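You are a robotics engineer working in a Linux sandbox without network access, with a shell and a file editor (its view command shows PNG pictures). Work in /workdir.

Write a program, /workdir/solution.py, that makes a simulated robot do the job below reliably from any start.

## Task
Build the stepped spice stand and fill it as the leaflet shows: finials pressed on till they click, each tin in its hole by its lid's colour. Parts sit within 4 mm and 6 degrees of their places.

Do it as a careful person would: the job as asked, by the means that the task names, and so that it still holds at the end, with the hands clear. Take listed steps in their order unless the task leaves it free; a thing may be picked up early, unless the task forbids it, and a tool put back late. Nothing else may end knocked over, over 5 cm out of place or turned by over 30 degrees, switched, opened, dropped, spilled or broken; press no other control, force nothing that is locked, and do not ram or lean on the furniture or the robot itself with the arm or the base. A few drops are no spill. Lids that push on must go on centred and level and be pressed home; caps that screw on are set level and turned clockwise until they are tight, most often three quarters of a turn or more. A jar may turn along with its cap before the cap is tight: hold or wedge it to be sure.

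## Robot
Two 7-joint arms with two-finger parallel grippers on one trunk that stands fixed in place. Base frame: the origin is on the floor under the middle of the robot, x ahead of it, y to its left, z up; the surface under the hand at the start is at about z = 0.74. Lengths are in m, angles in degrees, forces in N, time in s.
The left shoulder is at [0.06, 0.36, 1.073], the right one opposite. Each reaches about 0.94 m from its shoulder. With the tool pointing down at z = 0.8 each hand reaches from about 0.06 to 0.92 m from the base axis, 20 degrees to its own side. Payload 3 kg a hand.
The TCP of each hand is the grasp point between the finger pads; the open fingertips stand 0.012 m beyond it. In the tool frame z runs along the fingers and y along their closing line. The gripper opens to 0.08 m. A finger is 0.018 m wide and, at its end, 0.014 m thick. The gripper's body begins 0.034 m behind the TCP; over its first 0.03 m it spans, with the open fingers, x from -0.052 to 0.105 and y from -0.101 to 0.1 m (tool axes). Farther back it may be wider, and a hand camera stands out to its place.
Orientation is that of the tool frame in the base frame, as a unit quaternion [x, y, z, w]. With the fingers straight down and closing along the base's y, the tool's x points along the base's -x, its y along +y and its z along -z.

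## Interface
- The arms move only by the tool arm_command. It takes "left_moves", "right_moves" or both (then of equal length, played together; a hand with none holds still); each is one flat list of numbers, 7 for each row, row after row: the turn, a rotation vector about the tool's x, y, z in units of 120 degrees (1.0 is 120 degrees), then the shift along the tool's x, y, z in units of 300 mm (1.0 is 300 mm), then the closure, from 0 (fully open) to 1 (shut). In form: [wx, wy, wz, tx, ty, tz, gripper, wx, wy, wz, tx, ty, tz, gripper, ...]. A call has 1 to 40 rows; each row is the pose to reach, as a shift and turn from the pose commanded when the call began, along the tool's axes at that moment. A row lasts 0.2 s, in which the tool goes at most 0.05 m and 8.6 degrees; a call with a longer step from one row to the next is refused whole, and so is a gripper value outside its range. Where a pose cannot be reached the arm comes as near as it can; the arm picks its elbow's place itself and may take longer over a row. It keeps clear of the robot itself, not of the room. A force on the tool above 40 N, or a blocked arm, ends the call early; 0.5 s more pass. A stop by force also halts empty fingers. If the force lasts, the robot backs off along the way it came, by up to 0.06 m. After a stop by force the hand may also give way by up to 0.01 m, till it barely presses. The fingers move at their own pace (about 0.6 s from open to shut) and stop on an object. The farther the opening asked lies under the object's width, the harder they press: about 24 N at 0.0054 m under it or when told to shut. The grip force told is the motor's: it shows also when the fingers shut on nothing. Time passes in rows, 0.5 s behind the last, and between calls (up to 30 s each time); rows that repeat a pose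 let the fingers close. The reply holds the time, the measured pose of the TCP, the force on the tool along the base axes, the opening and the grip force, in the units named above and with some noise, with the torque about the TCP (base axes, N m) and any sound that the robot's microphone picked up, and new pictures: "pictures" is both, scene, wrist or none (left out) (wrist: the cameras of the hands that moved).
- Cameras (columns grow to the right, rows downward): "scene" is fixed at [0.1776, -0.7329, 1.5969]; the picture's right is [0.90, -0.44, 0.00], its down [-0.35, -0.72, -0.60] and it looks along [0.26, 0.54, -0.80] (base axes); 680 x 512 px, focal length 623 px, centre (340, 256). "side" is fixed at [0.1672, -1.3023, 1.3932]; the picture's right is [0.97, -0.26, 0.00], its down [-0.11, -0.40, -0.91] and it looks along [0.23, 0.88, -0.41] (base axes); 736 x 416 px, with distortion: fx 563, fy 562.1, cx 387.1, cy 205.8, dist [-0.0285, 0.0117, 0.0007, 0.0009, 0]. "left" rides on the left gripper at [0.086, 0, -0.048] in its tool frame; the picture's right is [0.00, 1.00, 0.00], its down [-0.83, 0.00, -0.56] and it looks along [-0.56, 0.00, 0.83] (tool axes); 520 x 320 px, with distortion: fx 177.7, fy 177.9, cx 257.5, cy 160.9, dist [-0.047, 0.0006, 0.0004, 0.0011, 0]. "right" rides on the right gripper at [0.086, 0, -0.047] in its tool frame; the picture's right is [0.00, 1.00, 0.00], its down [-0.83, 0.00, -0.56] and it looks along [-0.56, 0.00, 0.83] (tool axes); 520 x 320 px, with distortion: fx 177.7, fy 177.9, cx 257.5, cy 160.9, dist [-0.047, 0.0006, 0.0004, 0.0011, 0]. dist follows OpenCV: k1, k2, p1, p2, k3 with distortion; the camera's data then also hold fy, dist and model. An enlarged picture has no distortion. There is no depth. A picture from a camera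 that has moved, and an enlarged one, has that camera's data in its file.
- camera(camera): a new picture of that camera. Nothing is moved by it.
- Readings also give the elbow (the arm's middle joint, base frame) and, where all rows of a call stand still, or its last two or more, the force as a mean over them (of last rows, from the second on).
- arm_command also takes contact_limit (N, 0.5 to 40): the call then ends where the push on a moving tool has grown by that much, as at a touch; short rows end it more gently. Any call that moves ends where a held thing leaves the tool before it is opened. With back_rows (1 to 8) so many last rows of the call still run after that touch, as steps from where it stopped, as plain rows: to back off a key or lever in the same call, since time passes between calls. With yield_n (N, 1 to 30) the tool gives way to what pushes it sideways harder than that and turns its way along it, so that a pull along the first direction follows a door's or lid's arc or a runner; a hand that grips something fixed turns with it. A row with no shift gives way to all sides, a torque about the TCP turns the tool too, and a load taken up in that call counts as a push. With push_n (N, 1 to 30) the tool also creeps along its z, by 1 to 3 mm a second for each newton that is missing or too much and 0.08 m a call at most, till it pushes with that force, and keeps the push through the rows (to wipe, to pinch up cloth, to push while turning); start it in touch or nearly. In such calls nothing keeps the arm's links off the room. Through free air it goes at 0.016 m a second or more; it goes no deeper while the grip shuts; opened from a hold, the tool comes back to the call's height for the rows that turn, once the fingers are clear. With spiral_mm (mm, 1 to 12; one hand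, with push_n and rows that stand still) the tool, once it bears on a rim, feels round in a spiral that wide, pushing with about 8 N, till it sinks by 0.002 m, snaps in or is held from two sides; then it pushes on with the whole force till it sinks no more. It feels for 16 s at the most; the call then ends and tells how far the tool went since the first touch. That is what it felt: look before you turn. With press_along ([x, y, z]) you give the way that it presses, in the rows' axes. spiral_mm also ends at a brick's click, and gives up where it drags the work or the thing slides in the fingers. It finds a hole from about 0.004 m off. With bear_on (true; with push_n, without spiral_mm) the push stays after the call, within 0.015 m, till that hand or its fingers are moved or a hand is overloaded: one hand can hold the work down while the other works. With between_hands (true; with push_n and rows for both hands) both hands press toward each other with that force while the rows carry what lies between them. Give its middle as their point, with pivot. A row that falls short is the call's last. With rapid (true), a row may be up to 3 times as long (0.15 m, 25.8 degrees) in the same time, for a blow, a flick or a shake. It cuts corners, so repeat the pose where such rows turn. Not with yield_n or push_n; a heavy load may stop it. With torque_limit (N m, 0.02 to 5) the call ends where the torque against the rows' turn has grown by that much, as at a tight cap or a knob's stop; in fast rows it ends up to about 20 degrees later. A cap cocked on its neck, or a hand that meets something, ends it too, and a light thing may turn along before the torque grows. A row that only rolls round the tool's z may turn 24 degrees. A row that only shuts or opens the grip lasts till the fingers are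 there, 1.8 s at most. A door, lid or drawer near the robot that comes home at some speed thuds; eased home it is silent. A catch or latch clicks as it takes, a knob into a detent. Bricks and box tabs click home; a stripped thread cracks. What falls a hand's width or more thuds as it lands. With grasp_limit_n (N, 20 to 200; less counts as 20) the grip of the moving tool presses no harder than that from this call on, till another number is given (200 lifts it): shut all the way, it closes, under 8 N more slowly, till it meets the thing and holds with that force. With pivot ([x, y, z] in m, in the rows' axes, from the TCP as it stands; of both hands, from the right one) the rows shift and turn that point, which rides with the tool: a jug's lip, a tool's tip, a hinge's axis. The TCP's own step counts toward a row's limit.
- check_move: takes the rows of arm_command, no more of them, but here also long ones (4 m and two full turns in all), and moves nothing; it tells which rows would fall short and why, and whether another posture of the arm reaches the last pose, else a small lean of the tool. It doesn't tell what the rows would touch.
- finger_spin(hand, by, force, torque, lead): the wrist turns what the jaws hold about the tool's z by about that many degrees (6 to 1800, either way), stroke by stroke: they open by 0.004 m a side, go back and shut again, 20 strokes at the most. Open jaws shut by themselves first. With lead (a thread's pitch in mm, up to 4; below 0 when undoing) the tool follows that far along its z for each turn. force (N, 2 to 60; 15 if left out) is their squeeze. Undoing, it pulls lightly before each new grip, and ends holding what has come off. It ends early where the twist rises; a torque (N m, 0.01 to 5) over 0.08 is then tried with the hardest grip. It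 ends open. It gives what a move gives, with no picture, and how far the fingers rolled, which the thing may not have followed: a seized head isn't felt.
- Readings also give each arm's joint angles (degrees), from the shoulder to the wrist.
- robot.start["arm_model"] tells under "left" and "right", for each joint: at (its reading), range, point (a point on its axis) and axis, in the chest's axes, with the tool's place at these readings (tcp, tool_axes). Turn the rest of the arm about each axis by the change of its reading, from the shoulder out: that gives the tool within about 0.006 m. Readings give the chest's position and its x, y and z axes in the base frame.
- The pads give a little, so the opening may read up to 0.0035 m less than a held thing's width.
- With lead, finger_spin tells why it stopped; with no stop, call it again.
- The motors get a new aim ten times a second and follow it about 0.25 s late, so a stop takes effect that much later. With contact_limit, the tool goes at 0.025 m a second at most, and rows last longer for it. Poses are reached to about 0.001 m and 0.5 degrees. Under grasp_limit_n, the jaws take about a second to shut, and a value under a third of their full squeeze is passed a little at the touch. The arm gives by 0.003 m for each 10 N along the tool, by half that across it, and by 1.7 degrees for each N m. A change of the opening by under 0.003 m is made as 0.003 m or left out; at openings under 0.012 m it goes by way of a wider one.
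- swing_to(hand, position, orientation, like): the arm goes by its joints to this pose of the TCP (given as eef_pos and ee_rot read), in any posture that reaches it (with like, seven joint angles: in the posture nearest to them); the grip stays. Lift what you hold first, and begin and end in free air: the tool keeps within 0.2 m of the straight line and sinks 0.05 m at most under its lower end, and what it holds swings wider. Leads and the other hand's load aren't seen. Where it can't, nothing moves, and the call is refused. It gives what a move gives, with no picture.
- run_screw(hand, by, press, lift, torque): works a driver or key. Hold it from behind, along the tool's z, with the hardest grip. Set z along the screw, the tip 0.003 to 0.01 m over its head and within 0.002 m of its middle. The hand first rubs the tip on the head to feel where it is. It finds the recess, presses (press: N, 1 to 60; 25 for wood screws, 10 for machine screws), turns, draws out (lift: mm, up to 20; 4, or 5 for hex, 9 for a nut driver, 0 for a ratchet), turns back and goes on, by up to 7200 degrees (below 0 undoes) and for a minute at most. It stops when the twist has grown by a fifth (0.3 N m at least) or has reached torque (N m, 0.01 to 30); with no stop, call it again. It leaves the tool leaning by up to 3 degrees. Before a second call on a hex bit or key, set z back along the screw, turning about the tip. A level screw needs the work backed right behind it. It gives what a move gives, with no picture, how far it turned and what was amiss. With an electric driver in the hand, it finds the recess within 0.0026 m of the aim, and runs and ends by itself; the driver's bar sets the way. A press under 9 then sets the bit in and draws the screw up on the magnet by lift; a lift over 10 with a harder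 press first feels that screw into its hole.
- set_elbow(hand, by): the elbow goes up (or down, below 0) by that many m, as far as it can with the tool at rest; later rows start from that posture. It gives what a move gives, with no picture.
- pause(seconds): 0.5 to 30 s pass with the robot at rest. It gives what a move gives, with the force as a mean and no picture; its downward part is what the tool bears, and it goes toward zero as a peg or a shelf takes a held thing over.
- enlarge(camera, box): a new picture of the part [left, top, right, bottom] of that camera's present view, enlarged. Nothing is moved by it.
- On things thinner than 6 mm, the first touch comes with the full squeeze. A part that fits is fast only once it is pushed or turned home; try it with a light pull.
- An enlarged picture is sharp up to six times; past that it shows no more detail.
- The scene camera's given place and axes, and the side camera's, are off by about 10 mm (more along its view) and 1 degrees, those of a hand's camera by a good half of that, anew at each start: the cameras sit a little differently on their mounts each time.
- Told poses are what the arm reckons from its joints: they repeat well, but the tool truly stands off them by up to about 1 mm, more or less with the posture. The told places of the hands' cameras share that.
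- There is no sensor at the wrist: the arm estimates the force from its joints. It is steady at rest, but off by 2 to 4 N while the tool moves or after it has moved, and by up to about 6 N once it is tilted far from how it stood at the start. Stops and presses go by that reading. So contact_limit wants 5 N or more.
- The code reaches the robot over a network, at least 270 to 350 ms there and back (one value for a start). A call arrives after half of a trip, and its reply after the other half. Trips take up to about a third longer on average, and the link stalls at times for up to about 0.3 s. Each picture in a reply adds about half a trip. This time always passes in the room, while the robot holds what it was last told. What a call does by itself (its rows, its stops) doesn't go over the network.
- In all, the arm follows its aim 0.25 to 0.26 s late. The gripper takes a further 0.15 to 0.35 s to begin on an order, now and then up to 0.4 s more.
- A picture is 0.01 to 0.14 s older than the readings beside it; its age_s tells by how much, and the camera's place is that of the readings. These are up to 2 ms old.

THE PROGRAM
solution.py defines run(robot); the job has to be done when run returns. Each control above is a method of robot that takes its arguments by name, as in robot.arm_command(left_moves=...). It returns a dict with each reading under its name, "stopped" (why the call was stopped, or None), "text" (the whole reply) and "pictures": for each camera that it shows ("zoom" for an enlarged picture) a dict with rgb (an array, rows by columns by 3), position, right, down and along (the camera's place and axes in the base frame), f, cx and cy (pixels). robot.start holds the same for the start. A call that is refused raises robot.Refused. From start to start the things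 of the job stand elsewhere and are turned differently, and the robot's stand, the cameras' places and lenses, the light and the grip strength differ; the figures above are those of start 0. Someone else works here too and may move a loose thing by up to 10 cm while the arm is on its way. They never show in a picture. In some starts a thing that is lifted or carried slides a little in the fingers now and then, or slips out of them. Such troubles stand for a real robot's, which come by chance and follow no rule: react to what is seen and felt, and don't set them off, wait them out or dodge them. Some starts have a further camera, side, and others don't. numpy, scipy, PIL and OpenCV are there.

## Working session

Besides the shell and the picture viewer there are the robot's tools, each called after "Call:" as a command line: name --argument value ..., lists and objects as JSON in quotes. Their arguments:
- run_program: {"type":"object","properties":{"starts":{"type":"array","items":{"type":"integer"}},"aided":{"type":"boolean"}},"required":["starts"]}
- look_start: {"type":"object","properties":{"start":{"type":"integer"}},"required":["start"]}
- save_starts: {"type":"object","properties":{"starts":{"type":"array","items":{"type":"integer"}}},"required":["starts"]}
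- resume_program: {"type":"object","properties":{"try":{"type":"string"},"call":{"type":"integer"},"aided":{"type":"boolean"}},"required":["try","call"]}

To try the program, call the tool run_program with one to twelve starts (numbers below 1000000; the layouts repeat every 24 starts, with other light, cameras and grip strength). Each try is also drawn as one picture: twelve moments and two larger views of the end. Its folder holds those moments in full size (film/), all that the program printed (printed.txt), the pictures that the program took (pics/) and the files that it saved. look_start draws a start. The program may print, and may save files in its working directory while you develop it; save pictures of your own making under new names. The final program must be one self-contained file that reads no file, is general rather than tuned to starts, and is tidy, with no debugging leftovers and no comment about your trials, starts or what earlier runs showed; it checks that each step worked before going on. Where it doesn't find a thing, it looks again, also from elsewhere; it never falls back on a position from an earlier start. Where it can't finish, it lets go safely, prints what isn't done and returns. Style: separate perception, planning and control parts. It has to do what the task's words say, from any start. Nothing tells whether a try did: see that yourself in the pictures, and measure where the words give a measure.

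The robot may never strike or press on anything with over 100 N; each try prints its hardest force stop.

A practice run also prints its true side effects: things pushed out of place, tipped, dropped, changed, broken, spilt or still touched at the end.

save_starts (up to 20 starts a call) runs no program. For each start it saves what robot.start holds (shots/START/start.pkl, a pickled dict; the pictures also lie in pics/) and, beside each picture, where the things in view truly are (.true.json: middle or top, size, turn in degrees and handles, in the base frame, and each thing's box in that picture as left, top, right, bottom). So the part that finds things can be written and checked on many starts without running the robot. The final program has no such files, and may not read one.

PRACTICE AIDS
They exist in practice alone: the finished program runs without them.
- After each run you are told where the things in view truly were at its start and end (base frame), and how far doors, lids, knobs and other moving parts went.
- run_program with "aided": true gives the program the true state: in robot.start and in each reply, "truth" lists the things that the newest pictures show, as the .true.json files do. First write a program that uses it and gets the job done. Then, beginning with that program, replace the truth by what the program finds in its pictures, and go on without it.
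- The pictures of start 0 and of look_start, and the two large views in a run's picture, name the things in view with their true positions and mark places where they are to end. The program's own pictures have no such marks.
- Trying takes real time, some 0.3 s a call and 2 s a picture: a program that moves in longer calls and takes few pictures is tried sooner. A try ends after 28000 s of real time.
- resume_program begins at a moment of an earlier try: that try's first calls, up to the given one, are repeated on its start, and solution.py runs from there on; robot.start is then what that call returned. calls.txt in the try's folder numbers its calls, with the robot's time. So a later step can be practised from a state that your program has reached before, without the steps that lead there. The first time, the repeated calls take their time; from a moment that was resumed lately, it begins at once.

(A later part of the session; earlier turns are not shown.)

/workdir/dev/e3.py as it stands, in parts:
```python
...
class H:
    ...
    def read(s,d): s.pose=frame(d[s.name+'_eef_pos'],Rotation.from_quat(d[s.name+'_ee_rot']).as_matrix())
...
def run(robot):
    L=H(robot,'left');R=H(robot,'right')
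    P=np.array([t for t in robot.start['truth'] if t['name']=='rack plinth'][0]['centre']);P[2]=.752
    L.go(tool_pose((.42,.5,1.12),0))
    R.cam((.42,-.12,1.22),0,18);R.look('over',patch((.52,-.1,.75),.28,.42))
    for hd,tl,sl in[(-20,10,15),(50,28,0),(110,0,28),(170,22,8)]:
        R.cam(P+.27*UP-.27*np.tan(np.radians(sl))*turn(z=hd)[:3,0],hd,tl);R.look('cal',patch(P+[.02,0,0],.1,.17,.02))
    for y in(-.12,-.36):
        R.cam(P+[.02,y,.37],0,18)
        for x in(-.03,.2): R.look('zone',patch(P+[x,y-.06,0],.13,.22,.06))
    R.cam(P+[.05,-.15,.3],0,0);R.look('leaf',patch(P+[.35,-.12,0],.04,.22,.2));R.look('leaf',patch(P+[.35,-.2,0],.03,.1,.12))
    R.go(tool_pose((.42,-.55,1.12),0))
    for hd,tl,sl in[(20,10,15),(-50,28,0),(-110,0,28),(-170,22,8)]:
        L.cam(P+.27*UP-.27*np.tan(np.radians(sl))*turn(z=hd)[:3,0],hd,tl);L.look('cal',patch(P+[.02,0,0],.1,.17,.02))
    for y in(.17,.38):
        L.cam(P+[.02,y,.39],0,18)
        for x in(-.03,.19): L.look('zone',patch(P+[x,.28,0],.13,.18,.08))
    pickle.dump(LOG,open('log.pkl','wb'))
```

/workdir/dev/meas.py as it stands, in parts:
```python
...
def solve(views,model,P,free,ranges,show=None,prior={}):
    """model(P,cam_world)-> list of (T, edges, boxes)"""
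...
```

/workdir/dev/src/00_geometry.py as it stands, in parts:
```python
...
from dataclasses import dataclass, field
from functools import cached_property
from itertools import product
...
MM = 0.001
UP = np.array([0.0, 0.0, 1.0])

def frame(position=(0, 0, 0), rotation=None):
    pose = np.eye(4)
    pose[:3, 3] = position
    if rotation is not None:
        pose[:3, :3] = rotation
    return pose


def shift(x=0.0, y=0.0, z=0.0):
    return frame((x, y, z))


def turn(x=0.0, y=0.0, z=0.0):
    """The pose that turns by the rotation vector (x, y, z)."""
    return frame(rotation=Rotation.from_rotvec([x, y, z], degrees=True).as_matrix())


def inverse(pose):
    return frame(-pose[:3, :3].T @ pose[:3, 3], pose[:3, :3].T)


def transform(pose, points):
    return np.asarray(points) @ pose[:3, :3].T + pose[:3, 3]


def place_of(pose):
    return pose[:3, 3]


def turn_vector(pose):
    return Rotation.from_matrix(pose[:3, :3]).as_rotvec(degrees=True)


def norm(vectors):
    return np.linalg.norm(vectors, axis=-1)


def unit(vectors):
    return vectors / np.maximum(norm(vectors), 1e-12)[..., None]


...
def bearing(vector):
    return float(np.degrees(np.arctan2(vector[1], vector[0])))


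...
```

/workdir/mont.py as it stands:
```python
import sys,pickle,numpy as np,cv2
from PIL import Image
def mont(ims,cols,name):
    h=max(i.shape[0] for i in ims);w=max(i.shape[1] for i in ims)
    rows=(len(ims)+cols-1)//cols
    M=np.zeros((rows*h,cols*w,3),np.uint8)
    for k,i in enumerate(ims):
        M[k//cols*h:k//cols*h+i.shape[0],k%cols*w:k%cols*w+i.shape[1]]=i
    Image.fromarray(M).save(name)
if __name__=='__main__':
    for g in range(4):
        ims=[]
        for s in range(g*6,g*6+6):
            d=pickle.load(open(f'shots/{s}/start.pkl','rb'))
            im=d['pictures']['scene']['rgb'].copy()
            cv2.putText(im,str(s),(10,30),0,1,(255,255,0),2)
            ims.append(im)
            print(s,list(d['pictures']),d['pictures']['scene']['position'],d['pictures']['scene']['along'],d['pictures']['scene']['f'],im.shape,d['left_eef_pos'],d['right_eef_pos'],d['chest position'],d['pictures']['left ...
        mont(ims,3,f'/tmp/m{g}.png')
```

View /tmp/a.png

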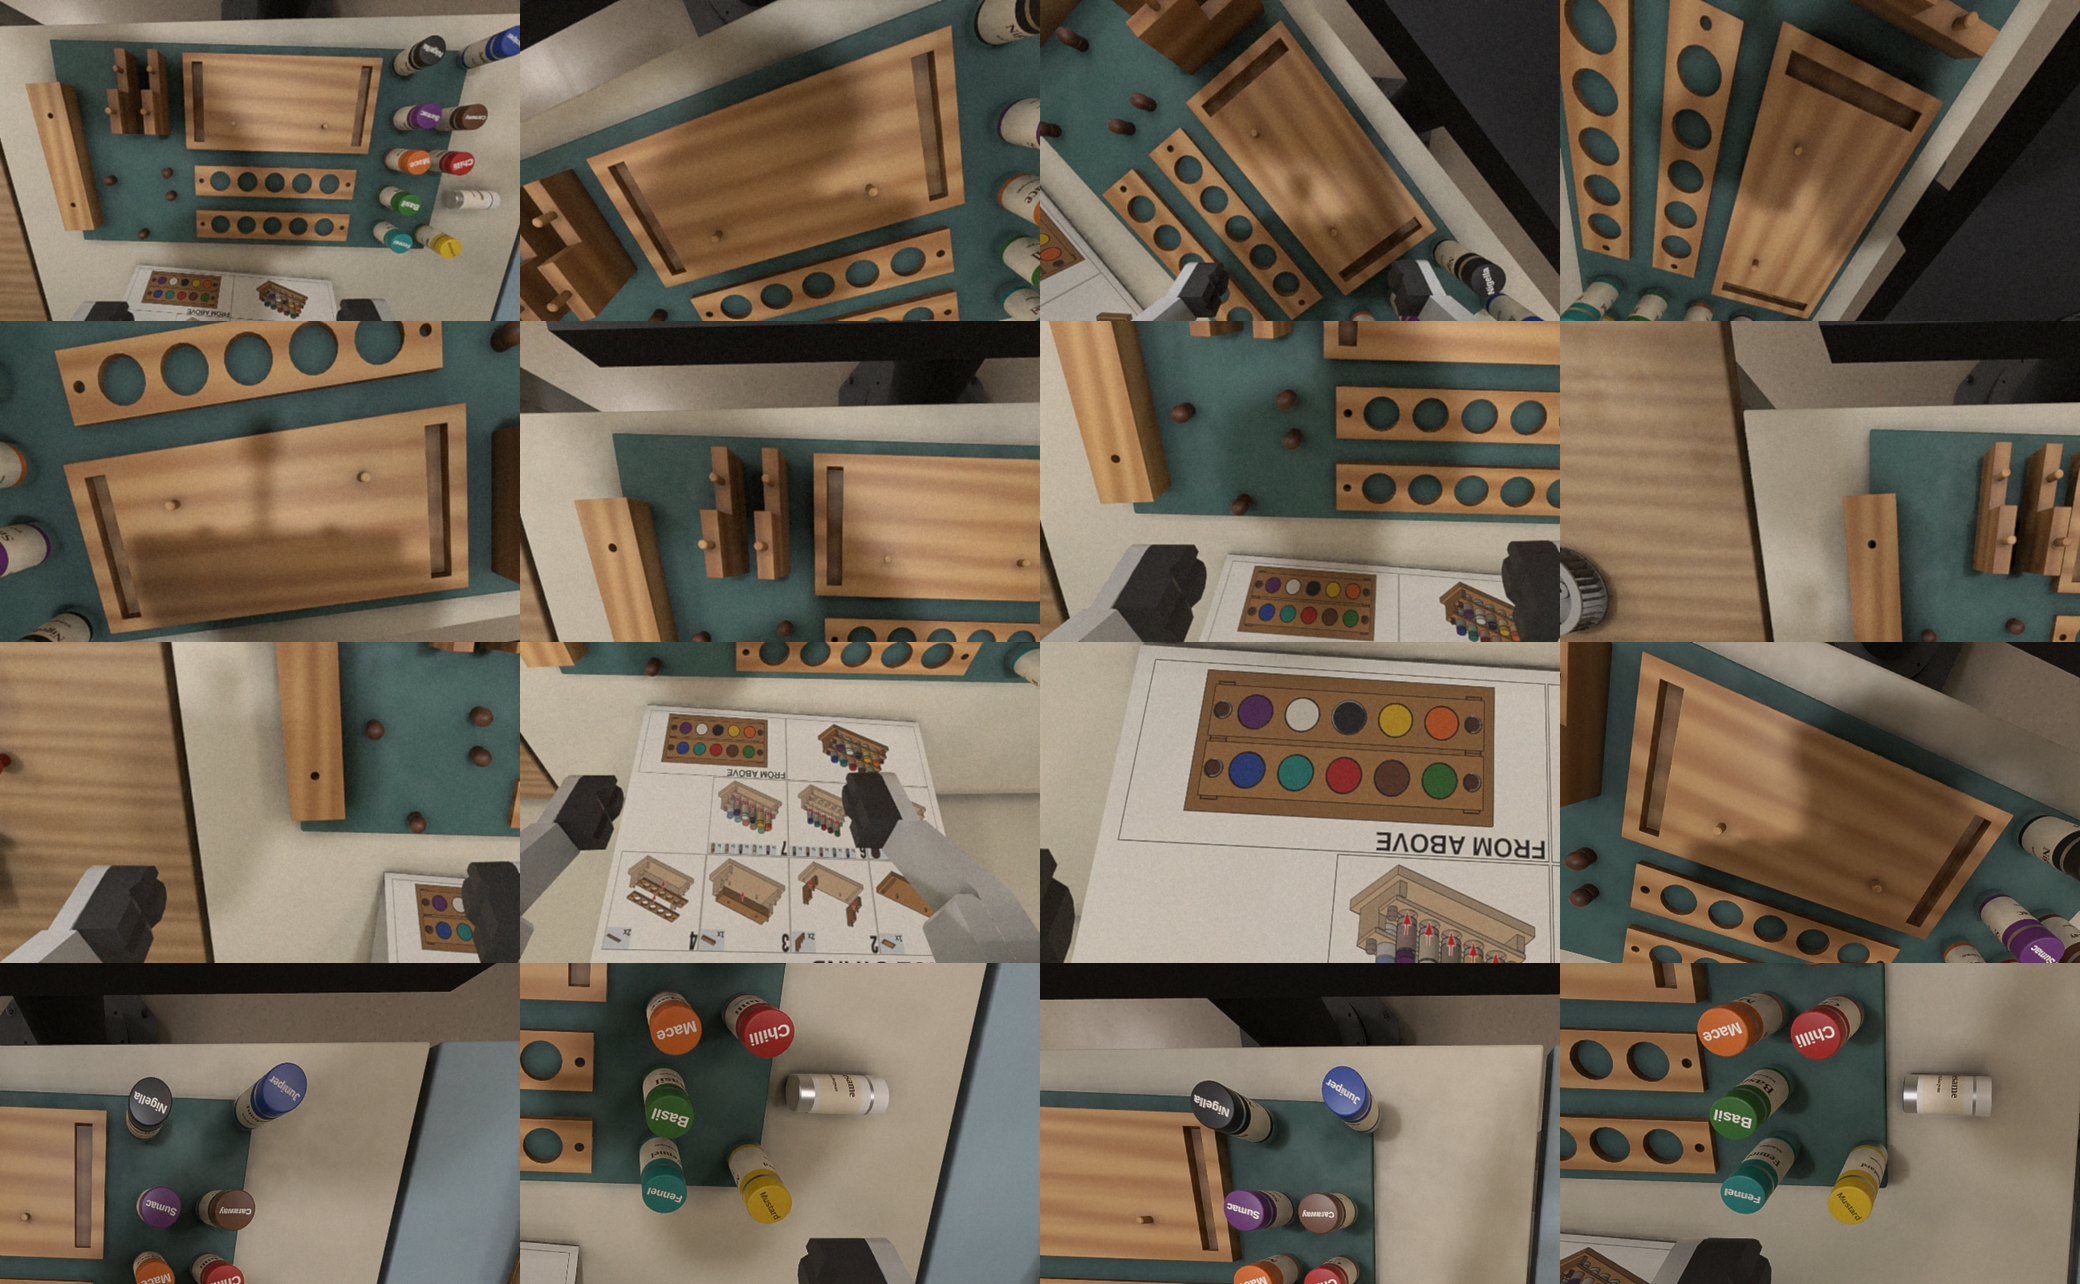

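```bash
cd /workdir; cat > dev/src/10_models.py <<'E'

# ======================================================================================
# Models of the things (their figures in millimetres)
# ======================================================================================

def spaced(low, high, step):
    """The middles of equal pieces of a span, none longer than `step`."""
    count = max(1, int(np.ceil((high - low) / step)))
    return low + (np.arange(count) + 0.5) * (high - low) / count


def outline(x0, x1, y0, y1, z):
    corners = [(x0, y0, z), (x1, y0, z), (x1, y1, z), (x0, y1, z)]
    return list(zip(corners, corners[1:] + corners[:1]))


def box_edges(x0, x1, y0, y1, z0, z1):
    uprights = [((x, y, z0), (x, y, z1)) for x in (x0, x1) for y in (y0, y1)]
    return outline(x0, x1, y0, y1, z0) + outline(x0, x1, y0, y1, z1) + uprights


class Shape:
    """A rigid thing: the solids that it fills and the edges that a camera sees on it.

    boxes: (x0, x1, y0, y1, z0, z1); rods and bores: upright (x, y, radius, z0, z1);
    balls: (z, radius); lines: pairs of points; rings: level circles (x, y, z, radius).
    `period` is the turn about z after which it looks the same, 0 for a round thing.
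    """

    def __init__(self, name, skin, period, boxes=(), rods=(), balls=(), bores=(), lines=(), rings=(), step=4.0):
        self.name, self.skin, self.period, self.step = name, skin, period, step * MM
        self.boxes, self.rods, self.balls, self.bores, self.lines, self.rings = (
            np.array(items, float) * MM for items in (boxes, rods, balls, bores, lines, rings))
        ends = [(b[0::2], b[1::2]) for b in self.boxes]
        ends += [((x - r, y - r, z0), (x + r, y + r, z1)) for x, y, r, z0, z1 in self.rods]
        ends += [((-r, -r, z - r), (r, r, z + r)) for z, r in self.balls]
        self.low, self.high = np.min(ends, axis=(0, 1)), np.max(ends, axis=(0, 1))
        self.middle = (self.low + self.high) / 2
        self.radius = norm(self.high - self.low) / 2
        self.corners = np.array(list(product(*zip(self.low, self.high))))

    @cached_property
    def creases(self):
        """Points and directions along the edges that don't depend on the viewpoint."""
        points, ways = [np.empty((0, 3))], [np.empty((0, 3))]
        for a, b in self.lines:
            along = spaced(0, norm(b - a), self.step)[:, None]
            points.append(a + along * unit(b - a))
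            ways.append(np.tile(unit(b - a), (len(along), 1)))
        for x, y, z, r in self.rings:
            t = spaced(0, 2 * np.pi, min(self.step / r, 0.5))
            points.append(np.c_[x + r * np.cos(t), y + r * np.sin(t), np.full(len(t), z)])
            ways.append(np.c_[-np.sin(t), np.cos(t), 0 * t])
        return np.vstack(points), np.vstack(ways)

    def contour(self, eye):
        """Points and directions along all edges and outlines as seen from `eye`, hidden or not."""
        points, ways = [self.creases[0]], [self.creases[1]]
        for x, y, r, z0, z1 in self.rods:
            offset = eye[:2] - (x, y)
            if norm(offset) > 1.5 * r:
                z = spaced(z0, z1, min(self.step, 2.5 * MM))
                for t in np.radians(bearing(offset)) + np.arccos(r / norm(offset)) * np.array([1, -1]):
                    points.append(np.c_[0 * z + x + r * np.cos(t), 0 * z + y + r * np.sin(t), z])
                    ways.append(np.tile(UP, (len(z), 1)))
        for z, r in self.balls:
            sight = eye - z * UP
            near = min(r / norm(sight), 0.9)
            a = unit(np.cross(sight, [0.3, 0.9, 0.1]))
            b = np.cross(unit(sight), a)
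            t = spaced(0, 2 * np.pi, self.step / r)[:, None]
            points.append(z * UP + r * near * unit(sight) + r * np.sqrt(1 - near ** 2) * (np.cos(t) * a + np.sin(t) * b))
            ways.append(np.cos(t) * b - np.sin(t) * a)
        return np.vstack(points), np.vstack(ways)

    @cached_property
    def surface(self):
        """Points spread over the outside."""
        step, points = 1.5 * self.step, []
        for box in self.boxes:
            spans = [spaced(box[2 * i], box[2 * i + 1], step) for i in range(3)]
            for i in range(3):
                points += product(*spans[:i], box[2 * i:2 * i + 2], *spans[i + 1:])
        for x, y, r, z0, z1 in self.rods:
            circle = [(np.cos(t), np.sin(t)) for t in spaced(0, 2 * np.pi, min(step / r, 1.0))]
            points += [(x + r * c, y + r * s, z) for c, s in circle for z in spaced(z0, z1, step)]
            points += [(x + k * r * c, y + k * r * s, z) for c, s in circle for k in (0.4, 0.8) for z in (z0, z1)]
        for z, r in self.balls:
            points += list(z * UP + r * unit(np.array(list(product(spaced(-1, 1, 0.5), repeat=3)))))
        points = np.array(points)
        return points[np.abs(self.distance(points)) < 0.2 * MM]

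    def distance(self, points):
        """Signed distance of points from the solid, below zero inside."""
        def outside(excess):
            return norm(np.maximum(excess, 0)) + np.minimum(excess.max(axis=1), 0)

        def from_rod(x, y, r, z0, z1):
            return outside(np.c_[norm(points[:, :2] - (x, y)) - r, np.maximum(z0 - points[:, 2], points[:, 2] - z1)])

        gaps = [outside(np.maximum(box[0::2] - points, points - box[1::2])) for box in self.boxes]
        gaps += [from_rod(*rod) for rod in self.rods]
        gaps += [norm(points - z * UP) - r for z, r in self.balls]
        return np.max([np.min(gaps, axis=0)] + [-from_rod(*bore) for bore in self.bores], axis=0)

    def hides(self, points, eye, shrink):
        """Which points lie behind the solid, taken `shrink` smaller all round, as seen from `eye`."""
        rays = eye - points + 1e-12
        hidden = np.zeros(len(points), bool)

        def crosses(enter, leave):
            return (enter < leave) & (leave > 0) & (enter < 1)

        def through_round(offset, ray, r):
            a, b = (ray * ray).sum(axis=1), (offset * ray).sum(axis=1)
            root = np.sqrt(np.maximum(b * b - a * ((offset * offset).sum(axis=1) - r * r), 0))
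            return (-b - root) / a, (-b + root) / a

        for box in self.boxes:
            t0, t1 = (box[0::2] + shrink - points) / rays, (box[1::2] - shrink - points) / rays
            hidden |= crosses(np.minimum(t0, t1).max(axis=1), np.maximum(t0, t1).min(axis=1))
        for x, y, r, z0, z1 in self.rods:
            enter, leave = through_round(points[:, :2] - (x, y), rays[:, :2], r - shrink)
            t0, t1 = (z0 + shrink - points[:, 2]) / rays[:, 2], (z1 - shrink - points[:, 2]) / rays[:, 2]
            hidden |= crosses(np.maximum(enter, np.minimum(t0, t1)), np.minimum(leave, np.maximum(t0, t1)))
        for z, r in self.balls:
            hidden |= crosses(*through_round(points - z * UP, rays, r - shrink))
        return hidden


# The stand's frame: origin under the plinth's middle, x towards the high step, y along the rails.
PLINTH_TOP, SLOT_FLOOR, SLOT_Y, ROW_X, RISER_PIN_Y, RISER_PIN = 20, 8, 137, 31, 76.5, 14
LOW_STEP, HIGH_STEP, SIDE_PIN, RISER_HEIGHT, RAIL_HEIGHT, TIN_HEIGHT = 42, 77, 18, 35, 9, 80
HOLE_YS = (102, 51, 0, -51, -102)
FINIAL_BALL, TIN_RADIUS = 15, 18.3
MAT_THICKNESS = 12 * MM

PLINTH = Shape(
    "plinth", "wood", 360,
    boxes=[(-75, 75, -160, 160, 0, PLINTH_TOP)],
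    rods=[(ROW_X, y, 4, PLINTH_TOP, PLINTH_TOP + RISER_PIN) for y in (-RISER_PIN_Y, RISER_PIN_Y)],
    lines=box_edges(-75, 75, -160, 160, 0, PLINTH_TOP)
    + [line for y in (-SLOT_Y, SLOT_Y) for line in outline(-62.8, 62.8, y - 8.8, y + 8.8, PLINTH_TOP)],
    rings=[(ROW_X, y, PLINTH_TOP + RISER_PIN - 0.3, 3.8) for y in (-RISER_PIN_Y, RISER_PIN_Y)], step=5)

SIDE = Shape(
    "stepped side", "wood", 360,
    boxes=[(-62, 62, -8, 8, 0, LOW_STEP), (0, 62, -8, 8, 0, HIGH_STEP)],
    rods=[(-ROW_X, 0, 4, LOW_STEP, LOW_STEP + SIDE_PIN), (ROW_X, 0, 4, HIGH_STEP, HIGH_STEP + SIDE_PIN)],
    lines=outline(-61.8, 61.8, -8, 8, 0) + outline(-61.8, 0, -8, 8, LOW_STEP) + outline(0, 61.8, -8, 8, HIGH_STEP)
    + [((x, y, z0), (x, y, z1)) for y in (-8, 8)
       for x, z0, z1 in ((-61.8, 0, LOW_STEP), (0, LOW_STEP, HIGH_STEP), (61.8, 0, HIGH_STEP))],
    rings=[(-ROW_X, 0, LOW_STEP + SIDE_PIN - 0.4, 3.9), (ROW_X, 0, HIGH_STEP + SIDE_PIN - 0.4, 3.9)], step=3)

RISER = Shape(
    "riser block", "wood", 180,
    boxes=[(-28, 28, -126, 126, 0, RISER_HEIGHT)],
    bores=[(0, y, 4.6, -20, 60) for y in (-RISER_PIN_Y, RISER_PIN_Y)],
    lines=box_edges(-28, 28, -126, 126, 0, RISER_HEIGHT),
    rings=[(0, y, z, 4.6) for y in (-RISER_PIN_Y, RISER_PIN_Y) for z in (0, RISER_HEIGHT)])

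RAIL_HOLES = [(y, 19) for y in HOLE_YS] + [(-SLOT_Y, 4.55), (SLOT_Y, 4.55)]
RAIL = Shape(
    "holed rail", "wood", 180,
    boxes=[(-28, 28, -149, 149, 0, RAIL_HEIGHT)],
    bores=[(0, y, r, -30, 40) for y, r in RAIL_HOLES],
    lines=box_edges(-28, 28, -149, 149, 0, RAIL_HEIGHT),
    rings=[(0, y, z, r) for y, r in RAIL_HOLES for z in (0, RAIL_HEIGHT)])

FINIAL = Shape(
    "finial", "dark wood", 0,
    rods=[(0, 0, 8.65, 0, 11)], balls=[(FINIAL_BALL, 9.45)], rings=[(0, 0, 0, 8.65)], step=1.5)

TIN = Shape(
    "tin", "label", 0,
    rods=[(0, 0, 18.2, 0, TIN_HEIGHT)],
    rings=[(0, 0, 0.5, 17.8), (0, 0, 79.4, 17.9)] + [(0, 0, z, TIN_RADIUS) for z in (12.6, 17.5, 54.5, 62.6, 65.7)],
    step=3)


@dataclass(eq=False)
class Thing:
    shape: Shape
    pose: np.ndarray
    colour: str = ""

    @property
    def name(self):
        return f"{self.colour} {self.shape.name}".strip()

    @property
    def middle(self):
        return transform(self.pose, self.shape.middle)

    @property
    def corners(self):
        return transform(self.pose, self.shape.corners)

    @property
    def surface(self):
        return transform(self.pose, self.shape.surface)

    def distance(self, points):
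        return self.shape.distance(transform(inverse(self.pose), points))

    def hides(self, points, eye, shrink):
        back = inverse(self.pose)
        return self.shape.hides(transform(back, points), transform(back, eye), shrink)


@cache
def gripper_shape(opening_mm):
    """The hand in its tool frame: fingers, body, plug, camera and wrist."""
    boxes = [(-22, 22, -103, 103, -45, -34), (-31, 31, -104, 104, -125, -45), (-55, -30, -17, 17, -100, -40),
             (68, 110, -16, 16, -82, -36), (30, 70, -8, 8, -105, -70), (-48, 48, -48, 48, -230, -105)]
    for x, inner, outer, z0, z1 in ((9, 0, 15, -6, 12), (10, 0, 20, -12, -6), (12, 8, 27, -34, -12)):
        a, b = opening_mm / 2 + inner, opening_mm / 2 + outer
        boxes += [(-x, x, a, b, z0, z1), (-x, x, -b, -a, z0, z1)]
    return Shape("gripper", "", 360, boxes=boxes)


def gripper(pose, opening):
    return Thing(gripper_shape(round(opening / MM)), pose)

E
sed -i 's/from functools import cached_property/from functools import cache, cached_property/' dev/src/00_geometry.py
cat > dev/src/20_vision.py <<'E'

# ======================================================================================
# Perception: pictures, and fitting models to their edges
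# ======================================================================================

def camera_pose(picture):
    axes = np.column_stack([picture["right"], picture["down"], picture["along"]])
    return frame(picture["position"], Rotation.from_matrix(axes).as_matrix())


def chroma(rgb):
    """Colour without brightness: the logarithms of red and of blue over green."""
    logs = np.log(np.asarray(rgb, np.float32) + 6)
    return np.stack([logs[..., 0] - logs[..., 1], logs[..., 2] - logs[..., 1]], axis=-1)


@dataclass(eq=False)
class Eye:
    """A hand's camera: its told mount, and how its true mount and its colours differ from that."""
    mount: np.ndarray
    correction: np.ndarray = field(default_factory=frame)
    cast: np.ndarray = field(default_factory=lambda: np.zeros(2))


class View:
    """An enlarged picture from a hand's camera."""

    def __init__(self, picture, eye, opening):
        self.rgb, self.eye = picture["rgb"], eye
        self.focal, self.centre = picture["f"], np.array([picture["cx"], picture["cy"]]) - 0.5
        self.told = camera_pose(picture)
        self.tool = self.told @ inverse(eye.mount)
        self.gripper = gripper(self.tool, opening)

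    @property
    def pose(self):
        return self.told @ self.eye.correction

    @cached_property
    def smooth(self):
        return cv2.GaussianBlur(self.rgb.astype(np.float32), (0, 0), 0.7)

    @cached_property
    def slopes(self):
        return [cv2.Sobel(self.smooth, -1, dx, 1 - dx, ksize=3, scale=1 / 8) for dx in (1, 0)]

    @cached_property
    def grain(self):
        """The slope from which on a change of colour counts as an edge."""
        return max(2.0, 1.5 * float(np.median(np.hypot(*map(norm, self.slopes)))))

    def project(self, points):
        """Pixels and depths of points, and which of them fall into the picture."""
        local = transform(inverse(self.pose), points)
        depth = np.maximum(local[..., 2], 0.01)
        pixels = self.focal * local[..., :2] / depth[..., None] + self.centre
        within = (pixels > 3).all(axis=-1) & (pixels < np.array(self.rgb.shape[1::-1]) - 4).all(axis=-1)
        return pixels, depth, within & (local[..., 2] > 0.01)

    def sees(self, points, thing, others):
        """Which of a thing's points are in the picture and not hidden by it, by others or by the hand."""
        seen, eye = self.project(points)[2], place_of(self.pose)
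        blockers = [(thing, 0.3 * MM), (self.gripper, -0.5 * MM)] + [(other, 0.1 * MM) for other in others]
        sight = thing.middle - eye
        for rank, (blocker, shrink) in enumerate(blockers):
            offset = blocker.middle - eye
            miss = norm(offset - np.clip(offset @ sight / (sight @ sight), 0, 1) * sight)
            if seen.any() and miss < blocker.shape.radius + thing.shape.radius and (rank == 0 or blocker is not thing):
                seen[seen] = ~blocker.hides(points[seen], eye, shrink)
        return seen

    @staticmethod
    def sample(image, pixels):
        grid = np.atleast_3d(pixels) if pixels.ndim == 3 else pixels[None]
        values = cv2.remap(image, grid.astype(np.float32), None, cv2.INTER_LINEAR, borderMode=cv2.BORDER_REPLICATE)
        return values if pixels.ndim == 3 else values[0]

    def edges_across(self, pixels, normals, reach):
        """Offsets and strengths (0 to 1) of the edges that cross each normal within `reach` pixels."""
        step = 0.5 if reach < 8 else 1.0
        offsets = step * np.arange(-int(reach / step) - 2, int(reach / step) + 3)
        ways = np.c_[-normals[:, 1], normals[:, 0]]
        line = pixels[:, None] + offsets[:, None] * normals[:, None]
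        gx, gy = (sum(self.sample(slope, line + k * ways[:, None]) for k in (-1.5, 0, 1.5)) / 3 for slope in self.slopes)
        across = norm(gx * normals[:, 0, None, None] + gy * normals[:, 1, None, None])
        along = norm(gx * ways[:, 0, None, None] + gy * ways[:, 1, None, None])
        before, here, after = across[:, :-2], across[:, 1:-1], across[:, 2:]
        peak = (here > before) & (here >= after)
        place = offsets[1:-1] + step * np.clip(0.5 * (before - after) / np.minimum(before - 2 * here + after, -1e-6), -1, 1)
        sharp = np.maximum(here - 1.5 * along[:, 1:-1], 0)
        strongest = cv2.dilate(here, np.ones((1, int(6 / step) + 1), np.uint8)) + 1e-6
        return place, peak * sharp ** 2 / (sharp ** 2 + self.grain ** 2) * np.minimum(2 * here / strongest, 1) ** 2


class Trace:
    """A thing's visible contour in one view, with the picture's edges near it."""

    def __init__(self, thing, view, others, blur):
        points, ways = thing.shape.contour(transform(inverse(thing.pose), place_of(view.pose)))
        points, ways = transform(thing.pose, points), ways @ thing.pose[:3, :3].T
        pixels, depth, _ = view.project(points)
        strides = (view.project(points + 0.1 * MM * ways)[0] - pixels) * thing.shape.step / (0.1 * MM)
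        seen = view.sees(points, thing, others)
        self.view, self.points, self.count = view, points[seen], int(seen.sum())
        if self.count:
            self.normals = unit(strides[seen]) @ [[0, 1], [-1, 0]]
            self.weight = np.minimum(norm(strides[seen]) / 3, 1)
            self.blur = np.clip(blur * view.focal / depth[seen], 0.6, 30)
            self.offsets, self.strengths = view.edges_across(pixels[seen], self.normals, 2.5 * self.blur.max())

    def rates(self):
        """How far each point moves along its normal, in pixels, for a metre along the base's axes."""
        pose = self.view.pose
        local = transform(inverse(pose), self.points)
        rates = np.c_[self.normals, -(self.normals * local[:, :2]).sum(axis=1) / local[:, 2]]
        return (rates * self.view.focal / local[:, 2:]) @ pose[:3, :3].T

    def jacobian(self, axes):
        """Pixel motion for a shift along and a turn (radians) about the given axes."""
        rates = self.rates()
        return np.c_[rates @ axes[:3, :3], np.cross(self.points - place_of(axes), rates) @ axes[:3, :3]]

    def pull(self, moved):
        """Where the nearby edges draw each point, and how firmly, once the points have moved so far."""
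        share = self.strengths * np.exp(-0.5 * ((self.offsets - moved[:, None]) / self.blur[:, None]) ** 2)
        total = share.sum(axis=1) + 1e-9
        return (share * self.offsets).sum(axis=1) / total, self.weight * total / (total + 0.15) / (2 * self.blur) ** 2

    def matches(self):
        return (self.strengths * (np.abs(self.offsets) < np.maximum(self.blur, 1.2)[:, None])).max(axis=1)


@dataclass
class Group:
    """Things that move as one in a fit, within `spread` (3 shifts in mm, 3 turns) along `axes`."""
    things: list
    spread: tuple
    axes: np.ndarray = None


def stiffness(spread):
    return 1 / np.r_[np.array(spread[:3]) * MM, np.radians(spread[3:])] ** 2


def small_motion(twist):
    return frame(twist[:3]) @ turn(*np.degrees(twist[3:]))


def fit(groups, views, others, blur, eye=None):
    """Move the groups, and with `eye` that camera's mount, till their contours lie on the pictures' edges.

    `blur` is about how far off they may be; it is narrowed step by step.
    """
    members = [thing for group in groups for thing in group.things]
    scene = members + [other for other in others if other not in members]
    axes = [frame(group.things[0].middle) if group.axes is None else group.axes for group in groups]
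    springs = np.concatenate([stiffness(group.spread) for group in groups] + [stiffness((8, 8, 8, 1, 1, 1))])
    total = np.zeros(len(springs))
    for width in np.r_[np.geomspace(blur, 0.25 * MM, 2 + int(np.log(blur / (0.25 * MM)) / 0.55)), 0.2 * MM]:
        traces, rows = [], []
        for k, group in enumerate(groups):
            for thing, view in product(group.things, views):
                trace = Trace(thing, view, scene, width)
                if trace.count:
                    row = np.zeros((trace.count, len(springs)))
                    row[:, 6 * k:6 * k + 6] = trace.jacobian(axes[k])
                    if view.eye is eye:
                        row[:, -6:] = -trace.jacobian(view.pose)
                    traces.append(trace)
                    rows.append(row)
        step = np.zeros(len(springs))
        for _ in range(5):
            matrix, vector = np.diag(springs), -springs * total
            for trace, row in zip(traces, rows):
                target, firmness = trace.pull(row @ step)
                matrix = matrix + row.T @ (row * firmness[:, None])
                vector = vector + row.T @ (target * firmness)
            step = np.linalg.solve(matrix, vector)
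        total += step
        for k, group in enumerate(groups):
            motion = small_motion(step[6 * k:6 * k + 6])
            for thing in group.things:
                thing.pose = axes[k] @ motion @ inverse(axes[k]) @ thing.pose
            axes[k] = frame(place_of(axes[k] @ motion), axes[k][:3, :3])
        if eye:
            eye.correction = eye.correction @ small_motion(step[-6:])


def edge_support(things, views, others, slack=0.6 * MM):
    """The share of the things' visible contour that lies on edges, and how many points that is."""
    traces = [trace for thing, view in product(things, views) if (trace := Trace(thing, view, others, slack)).count]
    count = sum(trace.weight.sum() for trace in traces)
    return sum(trace.weight @ trace.matches() for trace in traces) / max(count, 1e-9), count

E
cat > dev/off.py <<'E'
"""offline helpers"""
import sys,glob,pickle,json,time
sys.path.insert(0,'/workdir')
from mont import mont
for _f in sorted(glob.glob('/workdir/dev/src/*.py')): exec(compile(open(_f).read(),_f,'exec'))
np.set_printoptions(precision=3,suppress=True,linewidth=170)
STARTS=[0,2,4,5,9,10,11,14,15,17,19,23]
def truth(s):
    T={}
    for c in ['scene','side','left','right']:
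        for t in json.load(open(f'/workdir/shots/{s}/pics/000_{c}.true.json'))['things']: T[(t['name'],tuple(t['centre']))]=t
    return list(T.values())
def load(s):
    L=pickle.load(open(f'/workdir/runs/007_start{s}/log.pkl','rb'));d=pickle.load(open(f'/workdir/shots/{s}/start.pkl','rb'))
    eyes={}
    for a in('left','right'):
        m=d['arm_model'][a];T=frame(np.array(m['tcp'])+d['chest position'],Rotation.from_matrix(np.array(m['tool_axes']).T).as_matrix())
        eyes[a]=Eye(inverse(T)@camera_pose(d['pictures'][a]))
    V={}
    for l in L: V.setdefault((l['arm'],l['tag']),[]).append(View(l['pic'],eyes[l['arm']],.08))
    return eyes,V
def draw(view,things,scale=1.5,others=None):
    im=cv2.resize(view.rgb,None,fx=scale,fy=scale,interpolation=cv2.INTER_CUBIC)
    for t in things:
        tr=Trace(t,view,things if others is None else others,.0006)
        if tr.count:
            for u,m in zip(view.project(tr.points)[0],tr.matches()):
                cv2.circle(im,tuple(np.round(((u+.5)*scale-.5)*16).astype(int)),9,(0,255,255) if m>.4 else (255,0,255),-1,16,4)
    return im
def tw(T): return np.r_[place_of(T)*1e3,turn_vector(T)]
E
cat > dev/t1.py <<'E'
from off import *
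S={}
for s in STARTS:
    eyes,V=load(s);tr=truth(s)
    for a in('right','left'):
        th=[Thing({'rack plinth':PLINTH,'holed rail':RAIL}[t['name']],frame([*t['centre'][:2],.752])@turn(z=t['yaw']+90)) for t in tr if t['name'] in('rack plinth','holed rail')]
        p0=[t.pose.copy() for t in th]
        for t in th: t.pose=shift(.006,-.005,0)@t.pose
        t0=time.time()
        fit([Group([t],(15,15,1,.15,.15,3)) for t in th],V[a,'cal'],[],.010,eyes[a])
        print(s,a,'%.1f'%(time.time()-t0),tw(eyes[a].mount)[:3].round(1),tw(eyes[a].correction).round(2),tw(inverse(p0[0])@th[0].pose).round(2),[round(float(edge_support(th,[v],th)[0]),2) for v in V[a,'cal']])
    S[s]={a:eyes[a].correction for a in eyes}
pickle.dump(S,open('/tmp/cal.pkl','wb'))
E
cd dev; python3 t1.py
```

```text
0 right 0.1 [ 86.7   0.3 -47.4] [0. 0. 0. 0. 0. 0.] [ 6.17 -4.79  0.    0.    0.    0.  ] [0.0, 0.0, 0.0, 0.0]
0 left 0.1 [ 86.2   0.1 -47.5] [0. 0. 0. 0. 0. 0.] [ 6.17 -4.79  0.    0.    0.    0.  ] [0.0, 0.0, 0.0, 0.0]
2 right 0.1 [ 86.3   0.7 -47.3] [0. 0. 0. 0. 0. 0.] [ 5.73 -5.31  0.    0.    0.    0.  ] [0.0, 0.0, 0.0, 0.0]
2 left 0.1 [ 86.    0.2 -46.9] [0. 0. 0. 0. 0. 0.] [ 5.73 -5.31  0.    0.    0.    0.  ] [0.0, 0.0, 0.0, 0.0]
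4 right 0.1 [ 86.6   0.9 -47.1] [0. 0. 0. 0. 0. 0.] [ 6. -5.  0.  0.  0.  0.] [0.0, 0.0, 0.0, 0.0]
4 left 0.1 [ 85.8   0.4 -47. ] [0. 0. 0. 0. 0. 0.] [ 6. -5.  0.  0.  0.  0.] [0.0, 0.0, 0.0, 0.0]
5 right 0.1 [ 85.2  -0.4 -47.2] [0. 0. 0. 0. 0. 0.] [ 6.17 -4.79  0.    0.    0.    0.  ] [0.0, 0.0, 0.0, 0.0]
5 left 0.1 [ 86.1  -0.2 -46.6] [0. 0. 0. 0. 0. 0.] [ 6.17 -4.79  0.    0.    0.    0.  ] [0.0, 0.0, 0.0, 0.0]
9 right 0.1 [ 85.3   0.8 -47.5] [0. 0. 0. 0. 0. 0.] [ 6.09 -4.89  0.    0.    0.    0.  ] [0.0, 0.0, 0.0, 0.0]
9 left 0.1 [ 86.    0.  -47.5] [0. 0. 0. 0. 0. 0.] [ 6.09 -4.89  0.    0.    0.    0.  ] [0.0, 0.0, 0.0, 0.0]
10 right 0.1 [ 86.4   0.9 -47.3] [0. 0. 0. 0. 0. 0.] [ 6.09 -4.89  0.    0.    0.    0.  ] [0.0, 0.0, 0.0, 0.0]
10 left 0.1 [ 85.9   0.4 -47.2] [0. 0. 0. 0. 0. 0.] [ 6.09 -4.89  0.    0.    0.    0.  ] [0.0, 0.0, 0.0, 0.0]
11 right 0.1 [ 85.   -0.2 -47.1] [0. 0. 0. 0. 0. 0.] [ 6.25 -4.68  0.    0.    0.    0.  ] [0.0, 0.0, 0.0, 0.0]
11 left 0.1 [ 85.6  -0.4 -47.1] [0. 0. 0. 0. 0. 0.] [ 6.25 -4.68  0.    0.    0.    0.  ] [0.0, 0.0, 0.0, 0.0]
14 right 0.1 [ 85.8  -1.3 -47.7] [0. 0. 0. 0. 0. 0.] [ 5.91 -5.1   0.    0.    0.    0.  ] [0.0, 0.0, 0.0, 0.0]
14 left 0.1 [ 87.   -0.3 -46.7] [0. 0. 0. 0. 0. 0.] [ 5.91 -5.1   0.    0.    0.    0.  ] [0.0, 0.0, 0.0, 0.0]
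15 right 0.1 [ 85.3  -0.8 -47.3] [0. 0. 0. 0. 0. 0.] [ 5.91 -5.1   0.    0.    0.    0.  ] [0.0, 0.0, 0.0, 0.0]
15 left 0.1 [ 86.2  -0.1 -47.2] [0. 0. 0. 0. 0. 0.] [ 5.91 -5.1   0.    0.    0.    0.  ] [0.0, 0.0, 0.0, 0.0]
17 right 0.1 [ 83.7   0.8 -43.3] [0. 0. 0. 0. 0. 0.] [ 6. -5.  0.  0.  0.  0.] [0.0, 0.0, 0.0, 0.0]
17 left 0.1 [ 86.1   0.1 -47.2] [0. 0. 0. 0. 0. 0.] [ 6. -5.  0.  0.  0.  0.] [0.0, 0.0, 0.0, 0.0]
19 right 0.1 [ 84.9   0.2 -47.4] [0. 0. 0. 0. 0. 0.] [ 6. -5.  0.  0.  0.  0.] [0.0, 0.0, 0.0, 0.0]
19 left 0.1 [ 85.7   0.2 -47.2] [0. 0. 0. 0. 0. 0.] [ 6. -5.  0.  0.  0.  0.] [0.0, 0.0, 0.0, 0.0]
23 right 0.1 [ 84.6   0.8 -47.1] [0. 0. 0. 0. 0. 0.] [ 5.82 -5.21  0.    0.    0.    0.  ] [0.0, 0.0, 0.0, 0.0]
23 left 0.1 [ 85.3   0.1 -47. ] [0. 0. 0. 0. 0. 0.] [ 5.82 -5.21  0.    0.    0.    0.  ] [0.0, 0.0, 0.0, 0.0]
```

```bash
cd /workdir/dev; python3 - <<'E'
import re
p='src/10_models.py';s=open(p).read()
s=s.replace('''def gripper_shape(opening_mm):
    """The hand in its tool frame: fingers, body, plug, camera and wrist."""
    boxes = [(-22, 22, -103, 103, -45, -34), (-31, 31, -104, 104, -125, -45), (-55, -30, -17, 17, -100, -40),
             (68, 110, -16, 16, -82, -36), (30, 70, -8, 8, -105, -70), (-48, 48, -48, 48, -230, -105)]
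''','''def gripper_shape(opening_mm, whole):
    """The hand in its tool frame: body and fingers and, if `whole`, also plug, camera and wrist."""
    boxes = [(-22, 22, -103, 103, -45, -34), (-31, 31, -104, 104, -125, -45)]
    if whole:
        boxes += [(-55, -30, -17, 17, -100, -40), (68, 110, -16, 16, -82, -36), (30, 70, -8, 8, -105, -70),
                  (-48, 48, -48, 48, -230, -105)]
''').replace('''def gripper(pose, opening):
    return Thing(gripper_shape(round(opening / MM)), pose)''','''def gripper(pose, opening, whole=True):
    return Thing(gripper_shape(round(opening / MM), whole), pose)''')
open(p,'w').write(s)
p='src/20_vision.py';s=open(p).read()
s=s.replace("gripper(self.tool, opening)","gripper(self.tool, opening, whole=False)");open(p,'w').write(s)
p='off.py';s=open(p).read()
s=s.replace("m=d['arm_model'][a];T=frame(np.array(m['tcp'])+d['chest position'],Rotation.from_matrix(np.array(m['tool_axes']).T).as_matrix())","T=frame(d[a+'_eef_pos'],Rotation.from_quat(d[a+'_ee_rot']).as_matrix())");open(p,'w').write(s)
E
python3 - <<'E'
from off import *
for s in STARTS[:6]+[17]:
    L=pickle.load(open(f'/workdir/runs/007_start{s}/log.pkl','rb'))
    for a in('right','left'):
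        M=np.array([tw(inverse(l['pose'])@camera_pose(l['pic'])@turn(z=-90)) for l in L if l['arm']==a])
        print(s,a,M.mean(0).round(2),M.std(0).round(2))
E
python3 t1.py
```

```text
0 right [ 86.     0.3  -47.37   0.03 -34.24   0.01] [0.51 0.42 0.21 0.07 0.04 0.06]
0 left [ 85.81   0.06 -47.27  -0.04 -34.25   0.  ] [0.26 0.21 0.16 0.1  0.05 0.06]
2 right [ 85.97   0.76 -47.21  -0.01 -34.19   0.01] [0.5  0.53 0.19 0.07 0.08 0.05]
2 left [ 85.81  -0.13 -47.1   -0.01 -34.22  -0.04] [0.21 0.27 0.21 0.07 0.07 0.07]
4 right [ 86.13   0.6  -47.16  -0.   -34.25   0.05] [0.59 0.38 0.23 0.08 0.06 0.07]
4 left [ 85.77  -0.09 -47.19  -0.07 -34.27   0.04] [0.15 0.25 0.11 0.04 0.08 0.05]
5 right [ 85.39  -0.18 -47.37  -0.05 -34.27  -0.01] [0.4  0.3  0.19 0.1  0.06 0.04]
5 left [ 86.25  -0.18 -46.84  -0.09 -34.26  -0.03] [0.17 0.22 0.13 0.06 0.09 0.04]
9 right [ 85.36   0.48 -47.37  -0.01 -34.26  -0.05] [0.37 0.69 0.22 0.06 0.06 0.08]
9 left [ 85.81   0.07 -47.13  -0.03 -34.23  -0.09] [0.29 0.39 0.15 0.05 0.03 0.04]
10 right [ 86.02   0.65 -47.21   0.01 -34.19   0.  ] [0.54 0.49 0.19 0.06 0.05 0.05]
10 left [ 85.83   0.09 -47.12   0.03 -34.18   0.  ] [0.21 0.26 0.19 0.04 0.08 0.08]
17 right [ 83.27   0.45 -43.27   0.02 -34.18   0.01] [0.44 0.4  0.18 0.04 0.05 0.05]
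17 left [ 85.71  -0.25 -47.06   0.01 -34.19  -0.  ] [0.21 0.35 0.2  0.08 0.05 0.06]
0 right 0.3 [ 86.4   0.2 -47.4] [  1.92   3.37 -11.69  -0.14   0.02   0.81] [-0.33  0.03 -0.29 -0.   -0.04  0.29] [0.95, 0.9, 0.91, 0.9]
0 left 0.3 [ 86.1   0.  -47.4] [ 1.73  3.23  3.68 -0.1   0.14 -0.2 ] [ 0.57 -0.05 -0.61  0.05 -0.05  0.21] [0.94, 0.91, 0.91, 0.96]
2 right 0.3 [ 86.4   0.8 -47.2] [ 0.56  5.07 -9.29 -0.07 -0.08 -0.11] [-0.8   0.37 -0.39  0.04  0.05 -0.3 ] [0.95, 0.93, 0.92, 0.96]
2 left 0.3 [ 86.    0.2 -46.9] [-4.   -1.76 -7.39  0.46 -0.21 -0.14] [ 0.41  0.74  0.74  0.17  0.03 -0.36] [0.95, 0.92, 0.92, 0.95]
4 right 0.3 [ 86.8   0.6 -46.9] [ 3.52 -3.26  1.63  0.03 -0.57 -0.03] [-1.01  0.51 -0.09  0.04 -0.03  0.35] [0.95, 0.92, 0.91, 0.95]
4 left 0.3 [ 86.    0.2 -47.2] [ 0.15 -1.47  8.78 -0.14 -0.8  -0.34] [ 0.48  0.25 -0.27  0.08 -0.08  0.15] [0.95, 0.94, 0.9, 0.94]
5 right 0.3 [ 85.1  -0.2 -47.4] [-6.1   1.33  1.86  0.14  0.4   0.31] [ 0.37  0.57 -0.11  0.15 -0.06 -0.08] [0.95, 0.9, 0.92, 0.91]
5 left 0.3 [ 86.3  -0.  -46.6] [-5.93  8.85 -3.96  0.63 -0.28  0.57] [ 0.24  1.9  -0.14  0.32 -0.01 -0.22] [0.9, 0.87, 0.9, 0.92]
9 right 0.3 [ 85.5   1.1 -47. ] [ 4.11  0.93 -3.26 -0.14  0.65 -0.53] [ 0.77  0.26 -0.27 -0.06  0.    0.54] [0.96, 0.93, 0.92, 0.96]
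9 left 0.3 [ 86.1   0.1 -47.3] [-1.65 -0.69 -3.69  0.07  0.2  -0.53] [ 0.65 -0.65 -0.77 -0.08 -0.02  0.31] [0.96, 0.93, 0.92, 0.96]
10 right 0.3 [ 86.4   0.8 -47.3] [-2.98  2.33  0.14  0.07 -0.06 -0.01] [-1.08  0.07 -0.14 -0.02  0.04  0.41] [0.95, 0.91, 0.91, 0.92]
10 left 0.3 [ 85.8   0.2 -47. ] [-3.49 -1.28  6.4   0.48  0.38 -0.06] [-0.63 -0.79 -0.81 -0.02  0.05  0.46] [0.94, 0.95, 0.9, 0.89]
11 right 0.3 [ 85.   -0.2 -47.1] [ 6.65 -1.08  3.09  0.34 -0.54  0.71] [ 0.83  0.04 -1.06  0.04 -0.05  0.55] [0.93, 0.89, 0.89, 0.92]
11 left 0.3 [ 85.6   0.  -47.2] [ 3.06 -4.47  3.85  0.03 -0.27  0.48] [ 0.52 -0.58  2.48  0.22  0.03  0.52] [0.94, 0.92, 0.92, 0.88]
14 right 0.3 [ 85.9  -1.1 -47.4] [-1.51 -1.56  7.62  0.55  0.38  0.15] [-0.79 -1.68 -0.03  0.05  0.    0.2 ] [0.93, 0.88, 0.89, 0.88]
14 left 0.3 [ 87.4  -0.  -46.4] [-2.94  9.34  4.51 -0.23  0.5   0.38] [-0.68 -0.8   0.35  0.13  0.03  0.06] [0.95, 0.93, 0.9, 0.96]
15 right 0.3 [ 85.   -0.9 -47.3] [ 2.33 -0.09 -8.96  0.3   0.43  0.44] [ 0.8  -1.23 -0.24  0.07  0.06  0.39] [0.92, 0.88, 0.89, 0.9]
15 left 0.3 [ 85.8  -0.3 -47.4] [ 4.32 -2.18 14.35  0.37 -0.24  0.06] [ 0.75 -0.84  0.02 -0.02 -0.04  0.09] [0.95, 0.92, 0.91, 0.95]
17 right 0.3 [ 83.5   0.6 -43.3] [  1.03  -0.34 -19.08   0.65  -0.05  -0.16] [-0.95  0.06 -0.33  0.03  0.03  0.25] [0.96, 0.91, 0.92, 0.9]
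17 left 0.3 [ 86.    0.2 -47.2] [ 3.75 -5.69 12.53 -0.26 -0.19  0.28] [-0.32 -0.11 -0.63 -0.04  0.01 -0.08] [0.95, 0.92, 0.89, 0.91]
19 right 0.3 [ 85.1  -0.4 -47.3] [-1.84 -4.03 -0.3  -0.19  0.2   0.02] [ 0.76 -0.66 -0.18  0.03 -0.01 -0.01] [0.95, 0.9, 0.92, 0.9]
19 left 0.3 [ 85.6   0.  -47.3] [-3.02  3.82 12.35 -0.41 -0.37  0.97] [ 0.23 -0.43 -0.38  0.12 -0.01 -0.25] [0.96, 0.92, 0.9, 0.96]
23 right 0.3 [ 84.9   0.7 -47.4] [ 3.98 -3.57  4.85  0.38 -0.4  -0.7 ] [ 0.5   0.8  -1.27  0.12  0.1   0.19] [0.92, 0.89, 0.89, 0.91]
23 left 0.2 [ 85.3   0.1 -47.1] [-0.4  -6.04 -7.03 -0.22 -0.59  0.14] [ 0.05  0.49  0.21  0.02  0.05 -0.19] [0.93, 0.91, 0.93, 0.89]
```

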